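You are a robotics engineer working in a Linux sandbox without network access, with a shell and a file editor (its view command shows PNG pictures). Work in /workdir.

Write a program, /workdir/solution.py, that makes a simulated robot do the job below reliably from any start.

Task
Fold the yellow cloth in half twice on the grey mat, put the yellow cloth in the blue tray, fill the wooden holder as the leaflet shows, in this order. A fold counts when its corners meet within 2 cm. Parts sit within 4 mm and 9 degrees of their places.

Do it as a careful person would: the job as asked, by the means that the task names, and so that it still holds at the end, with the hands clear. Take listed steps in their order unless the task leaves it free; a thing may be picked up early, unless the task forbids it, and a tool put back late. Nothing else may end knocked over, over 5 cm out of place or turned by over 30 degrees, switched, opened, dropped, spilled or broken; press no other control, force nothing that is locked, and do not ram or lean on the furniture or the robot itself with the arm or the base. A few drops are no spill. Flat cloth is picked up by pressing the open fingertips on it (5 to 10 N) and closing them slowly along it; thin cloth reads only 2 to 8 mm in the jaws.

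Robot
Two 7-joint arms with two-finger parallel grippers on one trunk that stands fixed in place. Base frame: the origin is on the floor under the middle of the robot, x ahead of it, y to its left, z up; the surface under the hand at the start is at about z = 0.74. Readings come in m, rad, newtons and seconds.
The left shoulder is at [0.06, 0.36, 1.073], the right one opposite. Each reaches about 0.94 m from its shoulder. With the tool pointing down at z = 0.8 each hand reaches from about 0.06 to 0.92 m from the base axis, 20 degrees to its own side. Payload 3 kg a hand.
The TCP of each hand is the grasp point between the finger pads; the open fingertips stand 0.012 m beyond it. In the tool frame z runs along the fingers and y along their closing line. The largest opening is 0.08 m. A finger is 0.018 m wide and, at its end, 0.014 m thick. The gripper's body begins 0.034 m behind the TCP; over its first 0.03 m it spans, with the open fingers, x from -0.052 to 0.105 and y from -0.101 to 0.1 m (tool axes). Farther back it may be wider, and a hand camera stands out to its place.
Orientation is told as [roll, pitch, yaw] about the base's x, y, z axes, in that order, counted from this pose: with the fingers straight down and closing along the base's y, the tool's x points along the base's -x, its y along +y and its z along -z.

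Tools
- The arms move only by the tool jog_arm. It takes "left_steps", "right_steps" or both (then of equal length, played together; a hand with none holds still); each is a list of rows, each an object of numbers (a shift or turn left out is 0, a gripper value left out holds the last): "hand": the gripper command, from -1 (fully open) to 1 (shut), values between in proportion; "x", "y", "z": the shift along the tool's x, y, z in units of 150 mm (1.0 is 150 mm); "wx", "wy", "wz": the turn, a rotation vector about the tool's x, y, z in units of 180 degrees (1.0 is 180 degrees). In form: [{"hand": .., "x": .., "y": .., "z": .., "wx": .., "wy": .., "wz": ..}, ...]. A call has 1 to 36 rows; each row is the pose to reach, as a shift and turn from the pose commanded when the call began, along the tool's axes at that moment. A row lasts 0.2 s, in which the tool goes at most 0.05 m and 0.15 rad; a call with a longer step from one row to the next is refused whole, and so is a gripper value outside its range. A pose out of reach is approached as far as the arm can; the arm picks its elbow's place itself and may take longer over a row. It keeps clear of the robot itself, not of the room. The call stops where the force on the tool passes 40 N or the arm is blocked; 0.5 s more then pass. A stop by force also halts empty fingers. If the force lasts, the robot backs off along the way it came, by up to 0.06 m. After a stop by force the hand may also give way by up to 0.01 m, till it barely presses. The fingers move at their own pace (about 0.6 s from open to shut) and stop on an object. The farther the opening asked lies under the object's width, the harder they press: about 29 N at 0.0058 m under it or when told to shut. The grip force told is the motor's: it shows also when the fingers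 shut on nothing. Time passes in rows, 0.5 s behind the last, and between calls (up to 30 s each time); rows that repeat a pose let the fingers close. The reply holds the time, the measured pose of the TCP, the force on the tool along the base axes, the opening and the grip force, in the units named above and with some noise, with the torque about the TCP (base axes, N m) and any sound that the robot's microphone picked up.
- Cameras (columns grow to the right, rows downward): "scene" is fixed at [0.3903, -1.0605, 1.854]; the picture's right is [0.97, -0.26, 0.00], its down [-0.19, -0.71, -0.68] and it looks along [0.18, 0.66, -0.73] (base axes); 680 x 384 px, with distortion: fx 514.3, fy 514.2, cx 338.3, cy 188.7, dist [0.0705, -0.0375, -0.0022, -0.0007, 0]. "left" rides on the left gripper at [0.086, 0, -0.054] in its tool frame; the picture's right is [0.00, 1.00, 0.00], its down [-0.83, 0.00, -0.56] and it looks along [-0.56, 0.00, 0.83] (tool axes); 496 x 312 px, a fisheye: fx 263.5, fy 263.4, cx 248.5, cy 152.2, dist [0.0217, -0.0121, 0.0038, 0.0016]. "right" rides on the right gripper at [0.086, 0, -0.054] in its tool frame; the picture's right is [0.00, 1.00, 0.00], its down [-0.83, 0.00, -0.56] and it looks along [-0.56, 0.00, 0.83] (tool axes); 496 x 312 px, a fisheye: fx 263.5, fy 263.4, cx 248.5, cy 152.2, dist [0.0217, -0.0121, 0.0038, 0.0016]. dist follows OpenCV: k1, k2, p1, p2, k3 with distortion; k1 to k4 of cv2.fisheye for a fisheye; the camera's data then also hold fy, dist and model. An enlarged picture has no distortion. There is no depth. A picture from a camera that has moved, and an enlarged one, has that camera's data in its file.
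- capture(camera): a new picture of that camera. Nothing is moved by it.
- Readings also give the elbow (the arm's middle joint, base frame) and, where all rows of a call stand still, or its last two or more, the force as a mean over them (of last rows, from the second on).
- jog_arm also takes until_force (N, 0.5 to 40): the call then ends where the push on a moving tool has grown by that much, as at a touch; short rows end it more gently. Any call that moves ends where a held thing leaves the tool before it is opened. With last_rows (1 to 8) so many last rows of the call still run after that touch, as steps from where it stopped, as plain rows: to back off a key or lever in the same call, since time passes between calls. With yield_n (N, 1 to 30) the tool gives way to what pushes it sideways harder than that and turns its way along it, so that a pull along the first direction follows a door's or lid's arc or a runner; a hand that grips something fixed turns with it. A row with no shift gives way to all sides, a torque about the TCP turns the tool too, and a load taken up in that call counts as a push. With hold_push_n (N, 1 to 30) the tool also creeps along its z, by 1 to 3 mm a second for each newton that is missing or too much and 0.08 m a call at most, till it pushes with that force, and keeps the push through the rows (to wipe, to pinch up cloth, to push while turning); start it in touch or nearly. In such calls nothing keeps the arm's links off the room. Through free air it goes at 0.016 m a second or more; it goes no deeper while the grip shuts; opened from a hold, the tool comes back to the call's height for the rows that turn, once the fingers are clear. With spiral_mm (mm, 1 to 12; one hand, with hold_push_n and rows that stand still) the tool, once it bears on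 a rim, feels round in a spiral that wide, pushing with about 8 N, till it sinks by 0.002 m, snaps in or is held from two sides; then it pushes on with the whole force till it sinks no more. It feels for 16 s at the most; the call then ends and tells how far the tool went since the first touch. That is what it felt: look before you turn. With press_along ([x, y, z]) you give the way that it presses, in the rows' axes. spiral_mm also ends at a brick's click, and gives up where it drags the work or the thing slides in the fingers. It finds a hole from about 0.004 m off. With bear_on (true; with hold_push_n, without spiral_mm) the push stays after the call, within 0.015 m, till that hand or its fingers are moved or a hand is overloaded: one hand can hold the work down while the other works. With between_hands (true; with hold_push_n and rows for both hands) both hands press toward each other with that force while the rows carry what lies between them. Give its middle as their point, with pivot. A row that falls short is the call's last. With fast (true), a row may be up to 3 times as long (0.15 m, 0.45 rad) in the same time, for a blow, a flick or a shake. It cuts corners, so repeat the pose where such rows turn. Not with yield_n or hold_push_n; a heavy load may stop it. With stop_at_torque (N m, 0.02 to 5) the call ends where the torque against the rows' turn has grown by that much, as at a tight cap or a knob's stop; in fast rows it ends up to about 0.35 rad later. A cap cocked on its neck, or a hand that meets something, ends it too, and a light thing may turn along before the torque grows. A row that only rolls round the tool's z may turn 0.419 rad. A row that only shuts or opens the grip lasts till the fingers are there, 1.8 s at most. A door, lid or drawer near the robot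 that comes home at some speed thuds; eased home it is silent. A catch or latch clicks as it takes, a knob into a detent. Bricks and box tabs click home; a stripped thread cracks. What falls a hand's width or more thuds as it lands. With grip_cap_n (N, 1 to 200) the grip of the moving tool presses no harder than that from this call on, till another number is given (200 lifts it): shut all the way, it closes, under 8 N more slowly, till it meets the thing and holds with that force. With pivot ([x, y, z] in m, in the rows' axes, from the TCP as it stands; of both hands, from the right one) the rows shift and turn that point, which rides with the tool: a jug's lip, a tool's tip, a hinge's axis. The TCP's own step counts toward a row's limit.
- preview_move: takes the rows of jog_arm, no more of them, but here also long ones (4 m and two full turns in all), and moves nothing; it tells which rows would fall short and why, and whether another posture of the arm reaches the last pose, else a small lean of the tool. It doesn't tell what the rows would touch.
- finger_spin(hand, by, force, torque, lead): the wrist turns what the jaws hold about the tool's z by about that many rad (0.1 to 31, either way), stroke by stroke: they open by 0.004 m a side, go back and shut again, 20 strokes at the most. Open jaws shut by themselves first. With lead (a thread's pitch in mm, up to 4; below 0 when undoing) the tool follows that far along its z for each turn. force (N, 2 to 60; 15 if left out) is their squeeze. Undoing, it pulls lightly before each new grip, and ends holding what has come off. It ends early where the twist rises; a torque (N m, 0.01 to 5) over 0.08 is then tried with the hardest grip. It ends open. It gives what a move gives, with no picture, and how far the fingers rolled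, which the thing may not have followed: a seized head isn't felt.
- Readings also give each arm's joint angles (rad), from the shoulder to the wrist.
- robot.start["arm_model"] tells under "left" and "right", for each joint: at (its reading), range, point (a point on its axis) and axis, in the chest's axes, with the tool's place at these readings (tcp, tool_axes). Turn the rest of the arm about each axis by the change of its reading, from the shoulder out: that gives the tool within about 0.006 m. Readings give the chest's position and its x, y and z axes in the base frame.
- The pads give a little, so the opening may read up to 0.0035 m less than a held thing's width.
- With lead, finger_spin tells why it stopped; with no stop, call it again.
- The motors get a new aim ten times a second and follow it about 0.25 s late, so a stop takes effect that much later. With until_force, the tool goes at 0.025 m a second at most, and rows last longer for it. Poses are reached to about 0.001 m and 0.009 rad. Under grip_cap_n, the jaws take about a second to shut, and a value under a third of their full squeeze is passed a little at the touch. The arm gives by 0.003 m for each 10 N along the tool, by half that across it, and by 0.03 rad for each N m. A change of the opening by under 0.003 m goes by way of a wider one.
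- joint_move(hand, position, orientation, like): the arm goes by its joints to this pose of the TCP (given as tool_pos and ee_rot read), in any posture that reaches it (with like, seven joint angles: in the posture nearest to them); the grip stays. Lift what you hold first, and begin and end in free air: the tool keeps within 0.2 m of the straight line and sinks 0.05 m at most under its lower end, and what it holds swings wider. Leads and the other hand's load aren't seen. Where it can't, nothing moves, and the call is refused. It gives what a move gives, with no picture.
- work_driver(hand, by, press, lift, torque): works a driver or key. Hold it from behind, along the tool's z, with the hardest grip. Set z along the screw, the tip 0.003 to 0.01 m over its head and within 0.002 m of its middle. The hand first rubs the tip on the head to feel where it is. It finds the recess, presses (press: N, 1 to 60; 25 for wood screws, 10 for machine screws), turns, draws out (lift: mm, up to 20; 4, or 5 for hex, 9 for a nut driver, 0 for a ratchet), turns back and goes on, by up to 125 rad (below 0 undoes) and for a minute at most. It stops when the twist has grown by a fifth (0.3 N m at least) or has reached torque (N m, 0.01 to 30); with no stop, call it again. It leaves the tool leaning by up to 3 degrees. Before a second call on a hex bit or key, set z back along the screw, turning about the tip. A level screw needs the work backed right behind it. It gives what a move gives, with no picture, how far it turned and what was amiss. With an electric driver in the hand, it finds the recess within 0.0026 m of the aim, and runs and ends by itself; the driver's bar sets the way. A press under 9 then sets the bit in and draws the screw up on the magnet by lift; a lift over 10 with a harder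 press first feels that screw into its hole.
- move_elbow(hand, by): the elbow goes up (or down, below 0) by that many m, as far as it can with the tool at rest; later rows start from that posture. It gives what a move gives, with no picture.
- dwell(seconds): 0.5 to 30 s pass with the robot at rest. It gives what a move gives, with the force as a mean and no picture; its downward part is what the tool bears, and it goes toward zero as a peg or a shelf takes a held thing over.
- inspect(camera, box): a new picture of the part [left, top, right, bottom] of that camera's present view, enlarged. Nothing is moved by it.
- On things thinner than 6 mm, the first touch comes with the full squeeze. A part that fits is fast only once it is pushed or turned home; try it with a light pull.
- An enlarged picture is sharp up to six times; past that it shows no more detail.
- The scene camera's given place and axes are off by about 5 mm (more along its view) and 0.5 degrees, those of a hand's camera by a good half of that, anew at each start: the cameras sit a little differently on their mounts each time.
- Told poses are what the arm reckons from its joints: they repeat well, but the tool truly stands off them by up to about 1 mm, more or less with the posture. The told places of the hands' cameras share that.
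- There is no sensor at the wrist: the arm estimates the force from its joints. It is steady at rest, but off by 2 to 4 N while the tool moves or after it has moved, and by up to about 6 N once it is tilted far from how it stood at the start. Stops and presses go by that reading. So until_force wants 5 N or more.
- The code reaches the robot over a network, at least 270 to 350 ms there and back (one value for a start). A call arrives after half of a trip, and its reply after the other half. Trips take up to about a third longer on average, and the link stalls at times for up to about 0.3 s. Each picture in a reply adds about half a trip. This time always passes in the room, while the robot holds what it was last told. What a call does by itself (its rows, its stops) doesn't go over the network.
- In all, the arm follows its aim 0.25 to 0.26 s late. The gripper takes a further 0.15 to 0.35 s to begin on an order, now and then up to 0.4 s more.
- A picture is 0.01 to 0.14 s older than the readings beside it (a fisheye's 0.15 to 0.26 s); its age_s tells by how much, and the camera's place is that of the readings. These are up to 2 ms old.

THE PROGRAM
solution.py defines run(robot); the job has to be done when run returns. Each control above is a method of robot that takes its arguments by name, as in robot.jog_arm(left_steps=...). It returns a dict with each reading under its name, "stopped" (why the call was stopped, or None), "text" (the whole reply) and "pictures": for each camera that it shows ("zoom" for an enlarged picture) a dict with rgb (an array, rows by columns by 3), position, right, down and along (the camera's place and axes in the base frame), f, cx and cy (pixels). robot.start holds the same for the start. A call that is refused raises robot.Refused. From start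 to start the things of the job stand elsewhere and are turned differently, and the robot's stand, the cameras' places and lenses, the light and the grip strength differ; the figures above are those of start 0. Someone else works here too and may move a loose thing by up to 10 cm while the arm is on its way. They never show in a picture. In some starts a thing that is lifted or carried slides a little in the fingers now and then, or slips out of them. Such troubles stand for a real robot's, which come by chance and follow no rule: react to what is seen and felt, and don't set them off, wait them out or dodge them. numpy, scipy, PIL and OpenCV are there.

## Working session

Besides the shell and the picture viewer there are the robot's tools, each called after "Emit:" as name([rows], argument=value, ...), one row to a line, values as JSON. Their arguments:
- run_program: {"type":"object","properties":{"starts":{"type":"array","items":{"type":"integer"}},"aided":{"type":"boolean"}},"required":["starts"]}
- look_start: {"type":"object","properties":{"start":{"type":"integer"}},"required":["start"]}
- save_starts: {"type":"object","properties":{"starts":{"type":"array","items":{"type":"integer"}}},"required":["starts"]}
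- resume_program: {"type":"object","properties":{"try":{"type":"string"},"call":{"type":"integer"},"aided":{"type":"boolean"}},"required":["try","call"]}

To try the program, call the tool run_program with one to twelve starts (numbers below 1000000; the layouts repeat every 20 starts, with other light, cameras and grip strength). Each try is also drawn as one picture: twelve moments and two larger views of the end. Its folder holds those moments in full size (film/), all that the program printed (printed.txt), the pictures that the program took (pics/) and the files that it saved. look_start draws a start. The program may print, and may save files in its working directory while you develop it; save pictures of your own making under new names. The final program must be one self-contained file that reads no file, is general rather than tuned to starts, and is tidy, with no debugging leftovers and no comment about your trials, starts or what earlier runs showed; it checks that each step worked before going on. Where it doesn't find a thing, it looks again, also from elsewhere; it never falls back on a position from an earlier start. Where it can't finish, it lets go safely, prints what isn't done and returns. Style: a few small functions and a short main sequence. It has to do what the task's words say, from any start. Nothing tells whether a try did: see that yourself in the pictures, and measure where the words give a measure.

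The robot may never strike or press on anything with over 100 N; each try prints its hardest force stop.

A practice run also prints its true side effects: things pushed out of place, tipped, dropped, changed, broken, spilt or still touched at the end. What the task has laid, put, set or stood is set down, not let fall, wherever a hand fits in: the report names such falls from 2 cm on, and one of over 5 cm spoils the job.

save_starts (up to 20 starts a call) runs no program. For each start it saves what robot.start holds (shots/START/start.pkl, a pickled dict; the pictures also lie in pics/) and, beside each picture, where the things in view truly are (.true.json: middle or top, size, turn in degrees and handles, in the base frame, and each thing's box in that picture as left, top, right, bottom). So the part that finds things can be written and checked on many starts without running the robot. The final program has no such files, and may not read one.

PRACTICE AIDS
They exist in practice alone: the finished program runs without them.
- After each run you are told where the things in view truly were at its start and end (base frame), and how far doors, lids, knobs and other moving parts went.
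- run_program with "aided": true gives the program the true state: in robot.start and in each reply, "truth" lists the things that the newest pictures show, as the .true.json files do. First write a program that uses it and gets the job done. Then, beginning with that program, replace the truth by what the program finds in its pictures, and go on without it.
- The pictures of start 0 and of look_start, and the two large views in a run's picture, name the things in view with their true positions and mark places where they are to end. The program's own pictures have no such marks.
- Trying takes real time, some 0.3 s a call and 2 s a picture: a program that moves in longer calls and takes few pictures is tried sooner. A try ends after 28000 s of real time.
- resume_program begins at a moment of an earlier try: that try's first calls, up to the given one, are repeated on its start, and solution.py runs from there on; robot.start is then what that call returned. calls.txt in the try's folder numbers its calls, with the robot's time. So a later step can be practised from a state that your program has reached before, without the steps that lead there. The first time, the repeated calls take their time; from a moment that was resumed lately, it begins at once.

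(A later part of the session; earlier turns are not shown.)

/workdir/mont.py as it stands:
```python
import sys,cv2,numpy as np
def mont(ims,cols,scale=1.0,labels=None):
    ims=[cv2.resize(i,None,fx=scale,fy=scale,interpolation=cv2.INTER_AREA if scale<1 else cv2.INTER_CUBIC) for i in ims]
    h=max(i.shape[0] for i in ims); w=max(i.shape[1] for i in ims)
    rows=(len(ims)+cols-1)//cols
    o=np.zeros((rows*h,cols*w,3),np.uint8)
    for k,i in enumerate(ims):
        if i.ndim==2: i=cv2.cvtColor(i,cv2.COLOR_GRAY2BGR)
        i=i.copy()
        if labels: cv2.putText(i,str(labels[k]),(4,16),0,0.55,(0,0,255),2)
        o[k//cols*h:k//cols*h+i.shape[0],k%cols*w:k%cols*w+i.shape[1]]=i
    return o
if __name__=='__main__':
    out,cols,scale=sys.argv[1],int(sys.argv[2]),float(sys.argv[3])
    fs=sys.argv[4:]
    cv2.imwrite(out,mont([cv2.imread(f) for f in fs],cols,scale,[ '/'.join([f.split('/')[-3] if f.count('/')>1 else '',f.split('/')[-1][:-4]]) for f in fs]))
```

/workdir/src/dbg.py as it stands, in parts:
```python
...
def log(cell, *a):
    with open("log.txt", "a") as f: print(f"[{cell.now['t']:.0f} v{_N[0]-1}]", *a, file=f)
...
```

```bash
cd /workdir && cat > pl.sh <<'E'
#!/bin/bash
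# pl.sh run start from to : parts log, compact
awk -v a=$3 -v b=${4:-99999} '{t=substr($1,2)+0} t>=a && t<=b' runs/$1_start$2/log.txt | sed -E "s/np.float64//g; s/ +/ /g; s/([0-9]\.[0-9]{3})[0-9]+/\1/g; s/([0-9]{2})\.[0-9]+/\1/g; s/, 'foot_top_z.*//; s/\b0\./\./g; s/ \. / 0 /g; s/ \. / 0 /g; s/deburring //; s/dusting //; s/ bottle//; s/finger cot //; s/'//g" | cut -c1-${W:-150}
E
chmod +x pl.sh; echo 2191; ./pl.sh 037 2191 440 | grep -v "seen stone" | tail -22; echo 2182;  grep "in hand" runs/037_start218[29]/log.txt | grep -v "width 0.0[24]" | cut -c25-170; echo 2185; ./pl.sh 037 2185 55 80; echo 2181; ./pl.sh 037 2181 480 492;  echo 2189; ./pl.sh 037 2189 632 645
```

```text
2191
[471 v61] in hand [-.000 -.001 -2.039] .45 .7 width .024 true [ .000 -.000 .001] 0
[475 v61] set down [ 0 -.000 -.000 .200 -.114 -.000 0 ] {centre: [.59, -.236, .778], yaw: -90, tilt: 0
[480 v62] plan stone 2.72 [. 0 .063] [ .59 -.236 .777 0 0 0 ] [ .591 -.236 .803 1.296 0 0 .043 ] [ .59 -.236 .803 0 0 0 0 ]
[491 v63] gripped .024 [-. 0 -.000 -.169 0 0 -.043 ] {centre: [.59, -.236, .778], yaw: -90, tilt: 0
[493 v64] in hand [-.000 -. -1.240] .63 .67 width .024 true [-.000 -.000 .000] 0
[497 v64] set down [ .000 .000 -.000 .054 0 0 0 ] {centre: [.59, -.236, .778], yaw: -90, tilt: 0
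[503 v65] plan stone 2.73 [. 0 .063] [ .59 -.236 .777 0 0 0 ] [ .590 -.235 .803 -.098 0 0 .043 ] [ .59 -.236 .803 0 0 0 0 ]
[514 v66] gripped .024 [ .000 .000 .000 .104 .344 .113 -.043 ] {centre: [.59, -.236, .777], yaw: -90, tilt: 0
[516 v67] in hand [-. -.000 -.211] .72 .73 width .024 true [-.000 -.000 .000] 0
[520 v67] set down [ .000 .000 -.000 -.218 .057 -.001 0 ] {centre: [.59, -.236, .778], yaw: -90, tilt: 0
[526 v68] plan stone 2.73 [. 0 .063] [ .59 -.236 .777 0 0 0 ] [ .590 -.235 .803 .405 0 0 .043 ] [ .59 -.236 .803 0 0 0 0 ]
[537 v69] gripped .024 [-.000 -.000 .000 -.072 -.003 .515 -.043 ] {centre: [.59, -.236, .778], yaw: -90, tilt: 0
[539 v70] in hand [-.000 -.000 -1.309 ] .66 .7 width .024 true [-.001 -.000 .000] 0
[543 v70] set down [-.000 .000 0 -.041 .172 -.000 0 ] {centre: [.589, -.236, .778], yaw: -90, tilt: 0
[549 v71] plan stone 2.73 [. 0 .063] [ .59 -.236 .777 0 0 0 ] [ .590 -.236 .803 -.157 0 0 .043 ] [ .59 -.236 .803 0 0 0 0 ]
[560 v72] gripped .024 [-.000 -.000 0 -.305 .171 -.115 -.043 ] {centre: [.589, -.236, .778], yaw: -91, tilt: 0
[562 v73] in hand [-.000 -.000 -1.630] .65 .68 width .024 true [-.000 -.000 .000] 0
[566 v73] set down [ .000 -.000 -.000 .076 .000 .000 0 ] {centre: [.59, -.236, .778], yaw: -91, tilt: 0
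[572 v74] plan stone 2.73 [. 0 .063] [ .59 -.236 .777 0 0 0 ] [ .590 -.236 .803 .439 0 0 .043 ] [ .59 -.236 .803 0 0 0 0 ]
[584 v75] gripped .024 [-.000 -.000 .000 -.016 -.001 -.114 -.043 ] {centre: [.59, -.236, .778], yaw: -91, tilt: 0
[585 v76] in hand [-.000 0 -.463] .73 .73 width .024 true [-.000 -.000 -.000] 0
[589 v76] set down [-.000 -.000 0 -.098 .114 -.000 0 ] {centre: [.589, -.237, .778], yaw: -90, tilt: 0
2182
xt:[324 v42] in hand [-0.0005 -0.0023 -0.4112] 0.02 0.43 width 0.0154 true [ 0.0014 -0.0014 -0.0007] 1
xt:[477 v59] in hand [ 0.0005 -0.0019  5.2753] 0.02 0.38 width 0.0169 true [-0.0003 -0.0027  0.0001] 0
xt:[480 v60] in hand [-0.      0.0001 -3.6554] 0.31 0.43 width 0.0168 true [-0.0001 -0.0017 -0.0039] 5
xt:[512 v63] in hand [-0.     -0.0017  6.0989] 0.02 0.39 width 0.0168 true [-0.0018 -0.0028  0.0007] 0
xt:[515 v64] in hand [ 0.     -0.0007 -4.4765] 0.42 0.46 width 0.0168 true [-0.0007 -0.0022 -0.0019] 6
xt:[546 v67] in hand [-0.     -0.0018  6.0989] 0.02 0.39 width 0.0168 true [-0.0003 -0.0026  0.0014] 0
xt:[549 v68] in hand [ 0.     -0.0009 -5.1671] 0.39 0.44 width 0.0168 true [ 0.0002 -0.0021 -0.003 ] 6
xt:[580 v71] in hand [ 0.0001 -0.0005  0.7722] 0.4 0.44 width 0.0168 true [-0.0009 -0.0032 -0.0022] 1
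xt:[75 v11] in hand [ 0.     -0.0003 -0.1344] 0.41 0.41 width 0.0154 true [ 0.0005 -0.0014 -0.0004] 0
xt:[364 v45] in hand [ 0.     -0.001   0.4615] 0.2 0.34 width 0.0147 true [ 0.0008 -0.0008  0.0007] 1
xt:[525 v63] in hand [ 0.0004 -0.002   7.7471] 0.03 0.37 width 0.0166 true [ 0.0013 -0.0007  0.0014] 0
xt:[528 v64] in hand [-0.     -0.0013 -8.2318] 0.35 0.42 width 0.0166 true [ 0.0011  0.0009 -0.0005] 8
xt:[560 v67] in hand [ 0.     -0.0015  6.4982] 0.02 0.37 width 0.0166 true [0.001  0.0003 0.0008] 1
xt:[563 v68] in hand [-0.     -0.0014 -7.3177] 0.36 0.4 width 0.0166 true [ 0.0014  0.0017 -0.0001] 7
xt:[595 v71] in hand [ 0.0009 -0.0018  5.2829] 0.06 0.37 width 0.0166 true [0.0015 0.0007 0.0007] 0
xt:[598 v72] in hand [ 0.     -0.0007 -5.4315] 0.35 0.4 width 0.0166 true [ 0.0015  0.0006 -0.0012] 5
xt:[630 v75] in hand [ 0.001  -0.0016  8.6645] 0.02 0.3 width 0.0166 true [0.0023 0.0013 0.0002] 1
2185
[57 v9] seen oil [ .597 -.241 .787 0 0 ] .69 err [ 1.2 -2.7]
[57 v9] plan oil 2.88 [15. 0 .073] [ .628 -.32 .787 0 0 0 ] [ .597 -.241 .813 15. 0 0 .036 ] [ .628 -.32 .813 15. 0 0 0 ]
[61 v10] seen oil [ .597 -.240 .787 0 0 ] .71 err [ 1.2 -1.8]
[69 v10] STOP stopped in row 4 (right hand): the force on the tool passed its limit at 40 N (the readings are from after the stop); the commanded pose
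[69 v10] gripped .015 [ .000 .000 .003 .069 .287 .255 -.036 ] {centre: [.597, -.24, .787], yaw: 153, tilt: 0
[71 v11] in hand [-. -.000 -.185 ] .43 .43 width .015 true [.000 .001 .000] 0
[75 v11] set down [ .000 .000 -.000 -.000 -.110 -.029 0 ] {centre: [.628, -.318, .787], yaw: 153, tilt: 1
2181
[482 v60] over rim [-.000 .000 -.000 .149 .171 .257 0 ] [-.001 .001 .025]
[484 v60] lowered [-.000 .000 .021 .112 .057 -.088 0 ] [.3, -2.5, -.3] {centre: [.724, -.297, .805], yaw: -89, tilt: 0
[488 v60] STOP stopped in row 3 (right hand): it sank and bears again, or is held from two sides; the commanded pose is now the measured one
[488 v60] SPIRAL [ .000 .001 -.000 -.350 -.005 -.752 0 ] stopped in row 3 (right hand): it sank and bears again, or is held from two sides; the comman
2189
[635 v75] over rim [-.000 -.000 0 .216 .169 .395 0 ] [.001 .001 .026 ]
[637 v75] lowered [ .000 -.000 .021 .216 .129 .355 0 ] [-1.1, 1.8, 1.2] {centre: [.781, -.4, .814], yaw: -56, tilt: 1
[641 v75] STOP stopped in row 3 (right hand): it sank and bears again, or is held from two sides; the commanded pose is now the measured one
[641 v75] SPIRAL [-.000 -.001 0 .260 -.079 -.002 0 ] stopped in row 3 (right hand): it sank and bears again, or is held from two sides; the commanded 
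```

```bash
cd /workdir && echo 2188; ./pl.sh 037 2188 900 | awk '/SEATED jar/{f=1} f' | head -24; grep -n "seen deburring" runs/037_start2188/log.txt | head -4 | cut -c1-120; echo 2190;  ./pl.sh 037 2190 1045 1075; ./pl.sh 037 2190 1255 | head -16; echo; W=220 ./pl.sh 037 2190 0 900 | grep -B1 STOP | grep -v "^--" | cut -c1-170; echo 2191; ./pl.sh 037 2191 420 470 | grep "plan\|holder"
```

```text
2188
[983 v118] SEATED jar .542 {centre: [.804, -.283, .775], yaw: -88, tilt: 0
[986 v119] seen stone [ .564 -.228 .777 67 0 ] .54 err [-18 -2.4]
[986 v119] plan stone 4.44 [ 0 12. .067] [ .774 -.346 .783 -.052 0 0 ] [ .564 -.228 .807 67 4.606 11 .043 ] [ .774 -.346 .813 -.052 12. -.011 0 ]
[990 v120] seen stone [ .584 -.226 .746 350 90. ] .75 err [ 1. -.1]
[994 v121] seen stone [ .564 -.227 .777 64 0 ] .52 err [-18 -1.3]
[994 v121] plan stone 4.44 [ 0 12. .067] [ .774 -.346 .783 -.052 0 0 ] [ .564 -.227 .807 64 5.092 10 .043 ] [ .774 -.346 .813 -.052 12. -.011 0 ]
[997 v122] seen stone [ .584 -.225 .746 169 90. ] .75 err [1.4 .2]
[1001 v123] seen stone [ .565 -.227 .777 64 0 ] .51 err [-18. -1.]
[1001 v123] plan stone 4.44 [ 0 12. .067] [ .774 -.346 .783 -.052 0 0 ] [ .565 -.227 .807 64 5.080 10 .043 ] [ .774 -.346 .813 -.052 12. -.011 0 ]
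[1005 v124] seen stone [ .584 -.225 .746 170 90. ] .75 err [1. .2]
[1009 v125] seen stone [ .564 -.227 .777 64 0 ] .52 err [-18 -1.3]
[1009 v125] plan stone 4.44 [ 0 12. .067] [ .774 -.346 .783 -.052 0 0 ] [ .564 -.227 .807 64 5.105 10 .043 ] [ .774 -.346 .813 -.052 12. -.011 0 ]
[1013 v126] seen stone [ .584 -.225 .746 170 90. ] .75 err [1.1 .1]
[1017 v127] seen stone [ .564 -.227 .777 64 0 ] .52 err [-18 -1.1]
[1017 v127] plan stone 4.44 [ 0 12. .067] [ .774 -.346 .783 -.052 0 0 ] [ .564 -.227 .807 64 5.179 10 .043 ] [ .774 -.346 .813 -.052 12. -.011 0 ]
[1020 v128] seen stone [ .583 -.226 .746 -9.802 90. ] .75 err [ .9 -. ]
[1024 v129] seen stone [ .564 -.227 .777 65 0 ] .53 err [-18 -1.6]
[1024 v129] plan stone 4.44 [ 0 12. .067] [ .774 -.346 .783 -.052 0 0 ] [ .564 -.227 .807 65 5.019 10 .043 ] [ .774 -.346 .813 -.052 12. -.011 0 ]
[1028 v130] seen stone [ .584 -.225 .746 350 90. ] .75 err [1.3 .2]
[1032 v131] seen stone [ .564 -.227 .777 64 0 ] .52 err [-18 -1.3]
[1032 v131] plan stone 4.44 [ 0 12. .067] [ .774 -.346 .783 -.052 0 0 ] [ .564 -.227 .807 64 5.164 10 .043 ] [ .774 -.346 .813 -.052 12. -.011 0 ]
[1036 v132] seen stone [ .584 -.225 .746 -9.913 90. ] .75 err [1.1 .3]
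5:[13 v5] seen deburring stone [ 0.6341 -0.2244  0.7775 29.9203  0.    ] 0.62 err [-0.9  0.6]
40:[196 v26] seen deburring stone [  0.5816  -0.2308   0.746  349.8428  90.    ] 0.67 err [-1.4 -4.8]
193:[986 v119] seen deburring stone [ 0.5644 -0.2284  0.7775 67.4246  0.    ] 0.54 err [-18.6  -2.4]
195:[990 v120] seen deburring stone [  0.584   -0.2261   0.746  350.0969  90.    ] 0.75 err [ 1.  -0.1]
2190
[1048 v122] seen oil [ .421 -.466 .787 0 0 ] .61 err [ .1 -.7]
[1056 v122] gripped .016 [ .000 -.000 .002 -.176 .138 .215 -.036 ] {centre: [.422, -.466, .787], yaw: 8.0, tilt: 1
[1057 v122] STOP stopped in row 2 (right hand): the force on the tool passed its limit at 40 N (the readings are from after the stop); the commanded p
[1057 v122] TROUBLE the oil slipped
[1067 v123] seen oil [ .421 -.466 .787 0 0 ] .66 err [ .5 -.4]
[1067 v123] label 98 2.0 -98 true 97
[1067 v123] plan oil 2.73 [345. 0 .073] [ .679 -.353 .793 -.150 0 0 ] [ .421 -.466 .813 83. 0 0 .036 ] [ .679 -.353 .819 -15 0 0 0 ]
[1072 v124] seen oil [ .421 -.465 .787 0 0 ] .61 err [. .7]
[1260 v145] gripped .016 [ 0 .000 .000 .091 -.071 -.044 -.038 ] {centre: [.538, -.342, .787], yaw: -114, tilt: 1
[1263 v146] in hand [ .000 -.001 6.521] .02 .37 width .016 true [-.001 .001 .000] 0
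[1266 v147] in hand [ 0 .02 -4.538] .0 .04 width .018 true [-.008 -.007 -.019] 15
[1268 v147] STOP stopped in row 1 (right hand): the held thing left the tool; the commanded pose is now the measured one
[1270 v147] set down [-.000 -.000 -.007 -.095 .005 .251 0 ] {centre: [.588, -.494, .75], yaw: -50, tilt: 88
[1275 v147] TROUBLE the brush did not go into its pocket
[1281 v148] seen brush [ .587 -.495 .751 223 90. ] .62 err [-.6 -1.3]
[1283 v149] seen brush [ .588 -.495 .751 223 90. ] .57 err [ .4 -1.2]
[1283 v149] plan brush 7.21 (180, -70, .058) [ .589 -.486 .787 0 0 120. ] [ .580 -.503 .756 43 14 13 .038 ] [ .589 -.486 .798 -60. -35. 60 0 ]
[1287 v150] seen brush [ .588 -.494 .751 224 90. ] .19 err [ .6 -.6]
[1291 v151] seen brush [ .588 -.495 .751 223 90. ] .56 err [ .4 -1. ]
[1291 v151] plan brush 7.21 (180, -70, .058) [ .589 -.486 .787 0 0 120. ] [ .580 -.502 .756 43 14 13 .038 ] [ .589 -.486 .798 -60. -35. 60 0 ]
[1294 v152] seen brush [ .589 -.498 .751 219 90. ] .26 err [ 1.2 -4.3]
[1298 v153] seen brush [ .586 -.496 .751 224 90. ] .55 err [-1.3 -2.8]
[1298 v153] plan brush 7.21 (180, -70, .058) [ .589 -.486 .787 0 0 120. ] [ .578 -.504 .756 44 14 13 .038 ] [ .589 -.486 .798 -60. -35. 60 0 ]
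[1302 v154] seen brush [ .591 -.498 .751 217 90. ] .21 err [ 3.3 -4.4]

[172 v25] pressed [(.001), (.001)]
[173 v25] STOP stopped in row 1 (left hand): the force on the tool passed its limit at 40 N (the readings are from after the stop); the commanded pose is now the measured
[184 v26] STEP fold_once
[193 v26] STOP stopped in row 6 (left hand): the force on the tool passed its limit at 40 N (the readings are from after the stop); the commanded pose is now the measured
[272 v37] LAG [[.0, .0, -.011, .06, .352, .049], [-.0, -.0, .0, .345, -.087, -.198]] [left hand out of reach, approached as far as the arm can: row 6 (row 6: the arm woul
[278 v37] STOP stopped in row 9 (right hand): the arm was blocked; the commanded pose is now the measured one
[608 v67] span .260 | 477,38,330 545,80,192 500,233,347 484,-60,354 top 386 open .16 d 101 159 294
[622 v69] STOP stopped in row 10 (left hand): the held thing left the tool; the commanded pose is now the measured one
[806 v86] slid -.019 | 552,-46,6 365,-47,-9 366,233,12 555,189,16 top 28 open .79 d 188 194 335
[813 v86] STOP stopped in row 5 (left hand): the force on the tool passed its limit at 40 N (the readings are from after the stop); the commanded pose is now the measured
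2191
[434 v56] plan stone 2.7 [. 0 .063] [ .59 -.236 .777 0 0 0 ] [ .578 -.232 .803 16 0 0 .043 ] [ .59 -.236 .803 0 0 0 0 ]
[458 v59] plan stone 2.73 [. 0 .063] [ .59 -.236 .777 0 0 0 ] [ .589 -.235 .803 .298 0 0 .043 ] [ .59 -.236 .803 0 0 0 0 ]
```

```bash
cd /workdir
grep "joints" runs/037_start2190/log.txt | cut -c1-70; awk '{t=substr($1,2)+0} t>=125 && t<=215' runs/037_start2190/log.txt | grep -v seen | sed -E 's/ +/ /g; s/np.float64//g' | cut -c1-130; grep "^\[193 .*STOP\|^\[813 .*STOP" runs/037_start2190/log.txt | cut -c130-; ls runs/037_start2190/film | head -14 | tr '\n' ' '; python3 lv.py 3 037/2190:22,24,25
```

```text
[849 v93] joints [[-2.464, 0.15], [-1.635, 0.351]] | 548,-48,6 362,-46
[928 v107] joints [[-1.162, 0.717]] | 395,-49,6 406,-46,6 371,220,17 3
[989 v113] joints [[-1.702, 0.201]] | 362,14,7 369,7,4 363,35,4 372,11
[126 v18] slid -0.012 | 368,238,-2 364,-53,-4 655,-51,14 656,229,14 top 15 open 0.98 d 280 289 408
[133 v18] pressed [(0.0016), (0.002)]
[135 v20] slid -0.012 | 367,238,-6 360,-52,-10 649,-54,14 654,226,14 top 15 open 0.96 d 280 288 406
[135 v20] TROUBLE the cloth's hem does not lie straight at the table's edge
[146 v21] LOOK [0.296 0.3 ] 0.085 | 367,238,-6 360,-52,-10 649,-54,14 654,226,14 top 15 open 0.96 d 280 288 406
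[146 v21] STEP fold_once
[155 v21] pressed [(0.0017), (0.0019)]
[156 v23] slid -0.012 | 367,238,-6 362,-52,-9 649,-54,14 654,226,14 top 15 open 0.96 d 280 288 406
[164 v23] pressed [(0.0017), (0.0019)]
[165 v25] slid -0.015 | 365,237,-6 359,-51,-13 647,-55,14 652,226,14 top 14 open 0.96 d 281 288 406
[172 v25] pressed [(0.0015), (0.0019)]
[173 v25] STOP stopped in row 1 (left hand): the force on the tool passed its limit at 40 N (the readings are from after the stop)
[173 v25] TROUBLE a hand did not get to where it was sent
[184 v26] LOOK [0.296 0.3 ] 0.0836 | 364,239,-6 363,-49,-23 642,-57,14 651,224,14 top 15 open 0.96 d 281 282 407
[184 v26] STEP fold_once
[193 v26] STOP stopped in row 6 (left hand): the force on the tool passed its limit at 40 N (the readings are from after the stop)
[193 v26] pressed [(0.0021), (0.0025)]
[194 v28] slid -0.0135 | 366,241,-6 364,-48,-26 639,-59,14 651,222,14 top 15 open 0.94 d 278 281 406
[202 v28] pressed [(0.0016), (0.0019)]
[203 v30] slid -0.0135 | 366,242,-7 364,-47,-36 630,-66,14 650,214,14 top 14 open 0.93 d 271 281 406
[211 v30] pressed [(0.0017), (0.0018)]
[212 v32] slid -0.0135 | 365,242,-8 367,-47,-44 621,-72,14 648,207,14 top 15 open 0.91 d 262 280 406
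[212 v32] TROUBLE the cloth's hem does not lie straight at the table's edge
); the commanded pose is now the measured one
); the commanded pose is now the measured one
00_0s.png 01_40s.png 02_91s.png 03_131s.png 04_211s.png 05_294s.png 06_467s.png 07_649s.png 08_806s.png 09_943s.png 10_1166s.png 11_1332s.png 
```

View /workdir/v/a.png

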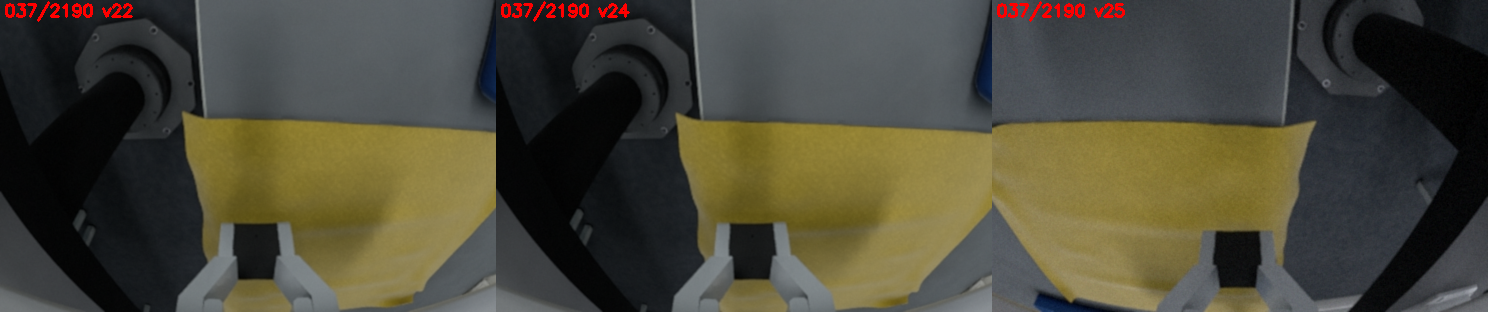

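```bash
cd /workdir && cat src/a_base.py src/b_view.py
```

```text
"""Folds the yellow cloth twice, lays it in the blue tray and fills the wooden holder.

Lengths are in metres and angles in degrees, in the base frame.
A hand pose is (x, y, z, yaw, lean_x, lean_y, opening); the lean is the way the fingers point.
A thing's place is (x, y, z, yaw, tip, spin): its middle, and turns about its z, y and z.
"""
from contextlib import suppress

import cv2
import numpy as np
from scipy.spatial import cKDTree
from scipy.spatial.transform import Rotation

MAT = 0.74
TIPS = 0.012
HANDS = ("left", "right")
SIDE = {"left": 1, "right": -1}
FINGERS_DOWN = np.diag([-1.0, 1.0, -1.0])


class Trouble(Exception):
    """A step did not work."""


# ---------------------------------------------------------------- geometry

def vec(*parts):
    return np.hstack(parts).astype(float)


def norm(v):
    return np.linalg.norm(v, axis=-1)


def unit(v):
    return v / (norm(v)[..., None] + 1e-12)


def way(angle):
    return np.stack([np.cos(np.radians(angle)), np.sin(np.radians(angle))], -1)


def bearing(v):
    return np.degrees(np.arctan2(v[..., 1], v[..., 0]))


def wrap(angle, near=0.0, period=360.0):
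    return near + (angle - near + period / 2) % period - period / 2


def grid(*axes):
    return np.stack(np.meshgrid(*axes, indexing="ij"), -1).reshape(-1, len(axes)).astype(float)


def leaning(lean):
    return Rotation.from_rotvec(np.radians([lean[1], -lean[0], 0])).as_matrix()


def tool_axes(pose):
    return leaning(pose[4:6]) @ Rotation.from_euler("z", pose[3], degrees=True).as_matrix() @ FINGERS_DOWN


def hand_pose(hand, position, axes, opening):
    """The pose of a tool with these axes; its yaw is counted within the wrist's range."""
    lean = unit(axes[:2, 2]) * np.degrees(np.arccos(np.clip(-axes[2, 2], -1, 1)))
    yaw = bearing((leaning(lean).T @ axes @ FINGERS_DOWN)[:2, 0])
    return vec(position, wrap(yaw, easy_yaw(hand, position)), lean, opening)


def shoulder(hand):
    return vec(0.06, 0.36 * SIDE[hand], 1.073)


def easy_yaw(hand, position):
    """The yaw in the middle of the wrist's range."""
    return bearing(position[:2] - shoulder(hand)[:2]) - 45 * SIDE[hand]


def arm_length(hand, pose):
    """How far the wrist is from the shoulder."""
    along = tool_axes(pose)[:, 2]
    flange = pose[:3] - 0.207 * along - shoulder(hand)
    return norm(flange - 0.088 * unit(flange - along * (flange @ along)))


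def within_reach(hand, pose):
    return 0.27 < arm_length(hand, pose) < 0.706 and abs(pose[3] - easy_yaw(hand, pose)) < 140


def moved(pose, by=(0, 0), up=0.0, z=None, opening=None):
    """A copy of a pose, shifted, set to a height or given another opening."""
    pose = np.array(pose, float)
    pose[:2] += by
    pose[2] = pose[2] + up if z is None else z
    if opening is not None:
        pose[6] = opening
    return pose


def placed(points, places):
    """A thing's own points in the base frame, for one place or for many."""
    places = np.asarray(places, float)
    axes = Rotation.from_euler("ZYZ", places[..., 3:6], degrees=True).as_matrix()
    return places[..., None, :3] + points @ np.swapaxes(axes, -1, -2)


def turned(*profile):
    """Points on the rims of a round solid, from its (height, radius) pairs."""
    return np.array([vec(r * way(a), z) for z, r in profile for a in range(0, 360, 20)])


def block(x, y, z):
    return grid([-x / 2, x / 2], [-y / 2, y / 2], [0, z])


# ---------------------------------------------------------------- the things of the job

class Thing:
    """A rigid thing: the convex solids it shows, by colour, points that fill it, and where it was last seen."""

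    def __init__(self, name, height, radius, solids, bulk=None, **facts):
        if bulk is None:
            rims = np.vstack([points for _, points in solids] + [turned((height, 0.002))])
            bulk = np.vstack([rims[rims[:, 2] > 0][::2] * (1, 1, k) for k in np.linspace(0, 1, 7)])
        self.name, self.height, self.radius = name, height, radius
        self.solids = [(tone, points - (0, 0, height / 2)) for tone, points in solids]
        self.bulk = bulk - (0, 0, height / 2)
        self.place = self.label = self.period = None
        self.seated = False
        self.__dict__.update(facts)


def make_parts():
    """The parts in the leaflet's order. A pocket is (x, y, radius or half sides), a label (colour, low, high)."""
    return [
        Thing("oil bottle", 0.094, 0.0135,
              [("yellow", turned((0, 0.0135), (0.059, 0.0135), (0.067, 0.008))),
               ("red", turned((0.067, 0.008), (0.076, 0.008)))],
              pocket=(0.024, -0.066, 0.015), grip=0.073, grip_width=0.018, label=("yellow", 0.025, 0.047)),
        Thing("cleaner bottle", 0.1, 0.0185,
              [("blue", turned((0, 0.0185), (0.072, 0.0185), (0.083, 0.0105))),
               ("white", turned((0.083, 0.0105), (0.1, 0.0105)))],
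              pocket=(0.022, -0.012, 0.02), grip=0.091, grip_width=0.023, label=("blue", 0.028, 0.058)),
        Thing("finger cot jar", 0.058, 0.025,
              [("white", turned((0, 0.024), (0.058, 0.025))), ("white", turned((0.058, 0.0248)))],
              pocket=(0.0, 0.052, 0.0255), grip=0.05, grip_width=0.05, label=("green", 0.031, 0.042)),
        Thing("deburring stone", 0.075, 0.0135,
              [("orange", block(0.0115, 0.0245, 0.075))],
              pocket=(-0.0305, -0.012, 0.007, 0.0135), grip=0.063, grip_width=0.025, period=180),
        Thing("dusting brush", 0.094, 0.0115,
              [("black", turned((0, 0.0085), (0.053, 0.0085))),
               ("brown", turned((0.066, 0.008), (0.086, 0.0115), (0.094, 0.008)))],
              pocket=(-0.026, -0.066, 0.01), grip=0.064, grip_width=0.02),
    ]


def make_box(name, tone, x, y, period):
    top = grid(np.linspace(-x / 2, x / 2, 13), np.linspace(-y / 2, y / 2, 13), [0.014, 0.028])
    return Thing(name, 0.028, np.hypot(x, y) / 2, [(tone, block(x, y, 0.028))], top, period=period)


def make_leaflet():
    def sheet(across, upward):
        return np.array([(0.084 * (k - 1), y, 0.265 * k) for y, k in grid(across, upward)])

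    return Thing("leaflet", 0.265, 0.23, [("white", sheet([-0.21, 0.21], [0, 1]))],
                 sheet(np.linspace(-0.25, 0.25, 26), np.linspace(0, 1, 14)), period=360)


# ---------------------------------------------------------------- pictures

def ramp(x, zero, one):
    return np.clip((x - zero) / (one - zero), 0, 1).astype(np.float32)


def tones(rgb):
    """Maps from 0 to 1 for the colours of the job, balanced against the grey of the mat."""
    image = cv2.GaussianBlur(rgb.astype(np.float32), (0, 0), 0.6) + 1
    upper = image[:len(image) * 2 // 3].reshape(-1, 3)
    grey = upper[(upper.min(1) > 0.72 * upper.max(1)) & (upper.max(1) > 50)]
    image /= np.median(grey if len(grey) > 500 else image[-8:].reshape(-1, 3), 0)
    hue, sat, val = cv2.split(cv2.cvtColor(image, cv2.COLOR_RGB2HSV))
    hue = (hue + 60) % 360 - 60

    def band(low, high, soft):
        return ramp(hue, low - soft, low) * ramp(hue, high + soft, high) * ramp(val, 0.15, 0.35)

    return {"yellow": band(40, 62, 4) * ramp(sat, 0.2, 0.6), "blue": band(195, 235, 10) * ramp(sat, 0.2, 0.55),
            "red": band(-20, 10, 12) * ramp(sat, 0.2, 0.6), "orange": band(14, 26, 4) * ramp(sat, 0.25, 0.65),
            "wood": band(27, 37, 4) * ramp(sat, 0.15, 0.42), "green": band(65, 130, 15) * ramp(sat, 0.1, 0.22),
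            "brown": band(15, 38, 8) * ramp(sat, 0.06, 0.26) * ramp(val, 1.45, 1.1),
            "white": ramp(val, 0.9, 1.9) * ramp(sat, 0.45, 0.3),
            "black": ramp(val, 0.7, 0.25) * ramp(sat * val, 0.25, 0.1),
            "grey": ramp(sat, 0.3, 0.15) * ramp(val, 0.3, 0.55), "light": np.log(image[..., 0])}


class View:
    """A picture of a hand camera, with the camera's place set right by its measured offset on the mount."""

    def __init__(self, picture, opening, mount):
        told_place, told_axes, offset = mount
        self.lens, self.opening = picture, opening
        self.axes = np.array([picture[k] for k in ("right", "down", "along")])
        self.tool = self.axes.T @ told_axes
        self.tcp = picture["position"] - self.tool @ told_place
        self.eye = picture["position"] + self.tool @ offset
        self.tones = tones(picture["rgb"])
        self.tones["clear"] = np.ones(picture["rgb"].shape[:2], np.float32)
        for side in (1, -1):
            finger = [(x, side * (self.opening / 2 + y), z) for x in (-0.012, 0.012) for y, z in
                      ((-0.003, 0.013), (0.016, 0.013), (-0.003, -0.01), (0.012, -0.034), (0.04, -0.034))]
            self.cover(self.tcp + finger @ self.tool.T)
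        for y in np.arange(-0.1, 0.09, 0.02):
            self.cover(self.tcp + grid([-0.03, 0.03], [y, y + 0.021], [-0.03]) @ self.tool.T)

    def cover(self, solid):
        """Marks the pixels that a convex solid hides."""
        cv2.fillConvexPoly(self.tones["clear"], cv2.convexHull(self.pixels(solid).round().astype(np.int32)), 0)

    def pixels(self, points):
        lens, local = self.lens, (points - self.eye) @ self.axes.T
        off = np.hypot(local[..., 0], local[..., 1]) + 1e-9
        angle = np.arctan2(off, local[..., 2])
        scale = angle * np.polyval(vec(lens["dist"][::-1], 1), np.minimum(angle, 1.4) ** 2) / off
        return local[..., :2] * scale[..., None] * (lens["f"], lens["fy"]) + (lens["cx"], lens["cy"])

    def read(self, tone, pixels):
        flat = np.float32(pixels).reshape(-1, 2)
        rows = np.resize(flat, (len(flat) // 256 + 1, 256, 2))
        return cv2.remap(self.tones[tone], rows, None, cv2.INTER_LINEAR).ravel()[:len(flat)].reshape(pixels.shape[:-1])

    def at(self, tone, points):
        return self.read(tone, self.pixels(points))


def mount_offset(view):
    """How far the camera sits off its told place, in tool axes, from the edges of the black finger pads."""
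    half, long, short = view.opening / 2, np.linspace(-0.005, 0.006, 8), np.linspace(0.002, 0.006, 5)
    edges = np.vstack([grid([0.0096], [half + 0.0081], long, [0], [1], [0]),
                       grid(long + 0.002, [half + 0.0067], [-0.008], [0], [1], [0]),
                       grid([0.0096], half + short, [0.0078], [0], [0], [1]),
                       grid([-0.0054], half + short, [-0.008], [0], [0], [-1])])
    edges = np.vstack([edges, edges * (1, -1, 1, 1, -1, 1)])
    view.tones["pad"] = ramp(view.lens["rgb"].max(2).astype(float), 95, 25)

    def score(offsets, gap):
        points = edges[:, :3] - offsets[:, None]
        inner, outer = (view.at("pad", view.tcp + (points + k * edges[:, 3:]) @ view.tool.T) for k in (-gap, gap))
        return (inner - outer).mean(1)

    span = np.arange(-0.012, 0.0121, 0.0015)
    return best_fit(score, grid(span, span, span), np.eye(3) * 0.001, 0.002, 0.0004)[0]


def best_fit(score, guesses, steps, gap, fine_gap):
    """Climbs from the best guesses by ever smaller steps; score(candidates, gap) compares across edges."""
    moves = grid(*[[0, -1, 1]] * len(steps)) @ steps
    found = []
    for best in guesses[np.argsort(-score(guesses, gap))[:3]]:
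        for scale in 0.7 ** np.arange(11):
            trials = best + moves * scale
            best = trials[score(trials, max(gap * scale, fine_gap)).argmax()]
        found.append((best, score(best[None], max(gap / 2, fine_gap))[0]))
    return max(found, key=lambda pair: pair[1])


def outline_contrast(view, tone, solids, gap):
    """Sum of how much more of a colour lies just inside each solid's outline than just outside, and its weight."""
    corners = view.pixels(solids)
    hull = np.take_along_axis(corners, (corners @ way(np.arange(0, 360, 15)).T).argmax(1)[..., None], 1)
    sides = np.roll(hull, -1, 1) - hull
    reach = np.maximum(gap * view.lens["f"] / norm(solids.mean(1) - view.eye), 0.8)
    outward = (unit(sides)[..., ::-1] * (1, -1) * reach[:, None, None])[:, :, None]
    count = 4 if solids.shape[1] > 8 else 12
    points = hull[:, :, None] + sides[:, :, None] * ((np.arange(count) + 0.5) / count)[:, None]
    weight = norm(sides)[..., None] / count / (norm(sides).sum(1)[:, None, None] + 1e-6)
    weight = weight * view.read("clear", points - outward) * view.read("clear", points + outward)
    contrast = view.read(tone, points - outward) - view.read(tone, points + outward)
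    return (weight * contrast).sum((1, 2)), weight.sum((1, 2))


def likeness(views, thing, places, gap):
    """How well the pictures show the thing at each of these places, from 0 to 1."""
    marks = []
    for tone, points in thing.solids:
        total, weight = np.sum([outline_contrast(view, tone, placed(points, places), gap) for view in views], 0)
        marks.append(np.maximum(total / (weight + 0.2), 1e-3))
    return np.exp(np.mean(np.log(marks), 0))


def search(views, thing, middle, span, lying=False):
    """The best place for a thing that stands or lies on the mat within span (x, y) of middle, and its likeness."""
    step = 0.005 if thing.radius < 0.05 else 0.016
    period = 360 if lying else thing.period
    yaws = range(0, 360, 20) if lying else {None: [0], 180: range(-90, 90, 20)}.get(period, range(-40, 41, 10))
    spots = grid(*(m + np.arange(-s, s + 1e-6, step) for m, s in zip(middle, span)), [0])
    height = (0.006 if thing.period else thing.radius) if lying else thing.height / 2
    guesses = []
    for yaw in yaws:
        place, hint = vec(0, 0, MAT + height, yaw, 90 * lying, 0), 1
        for tone, points in thing.solids:
            probes = points.mean(0) + (0.6 * (points - points.mean(0)) if step > 0.01 else np.zeros((1, 3)))
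            hint *= 1e-3 + sum(view.at(tone, spots[:, None] + placed(probes, place)).mean(1) for view in views)
        guesses.append(np.c_[hint, place + np.pad(spots, ((0, 0), (0, 3)))])
    guesses = np.vstack(guesses)
    steps = np.diag([step, step, 0, 8, 0, 0])[[0, 1, 3][:2 + (period is not None)]] * 0.7
    return best_fit(lambda trials, gap: likeness(views, thing, trials, gap),
                    guesses[np.argsort(-guesses[:, 0])[:1500], 1:], steps, step, 0.0007)
```

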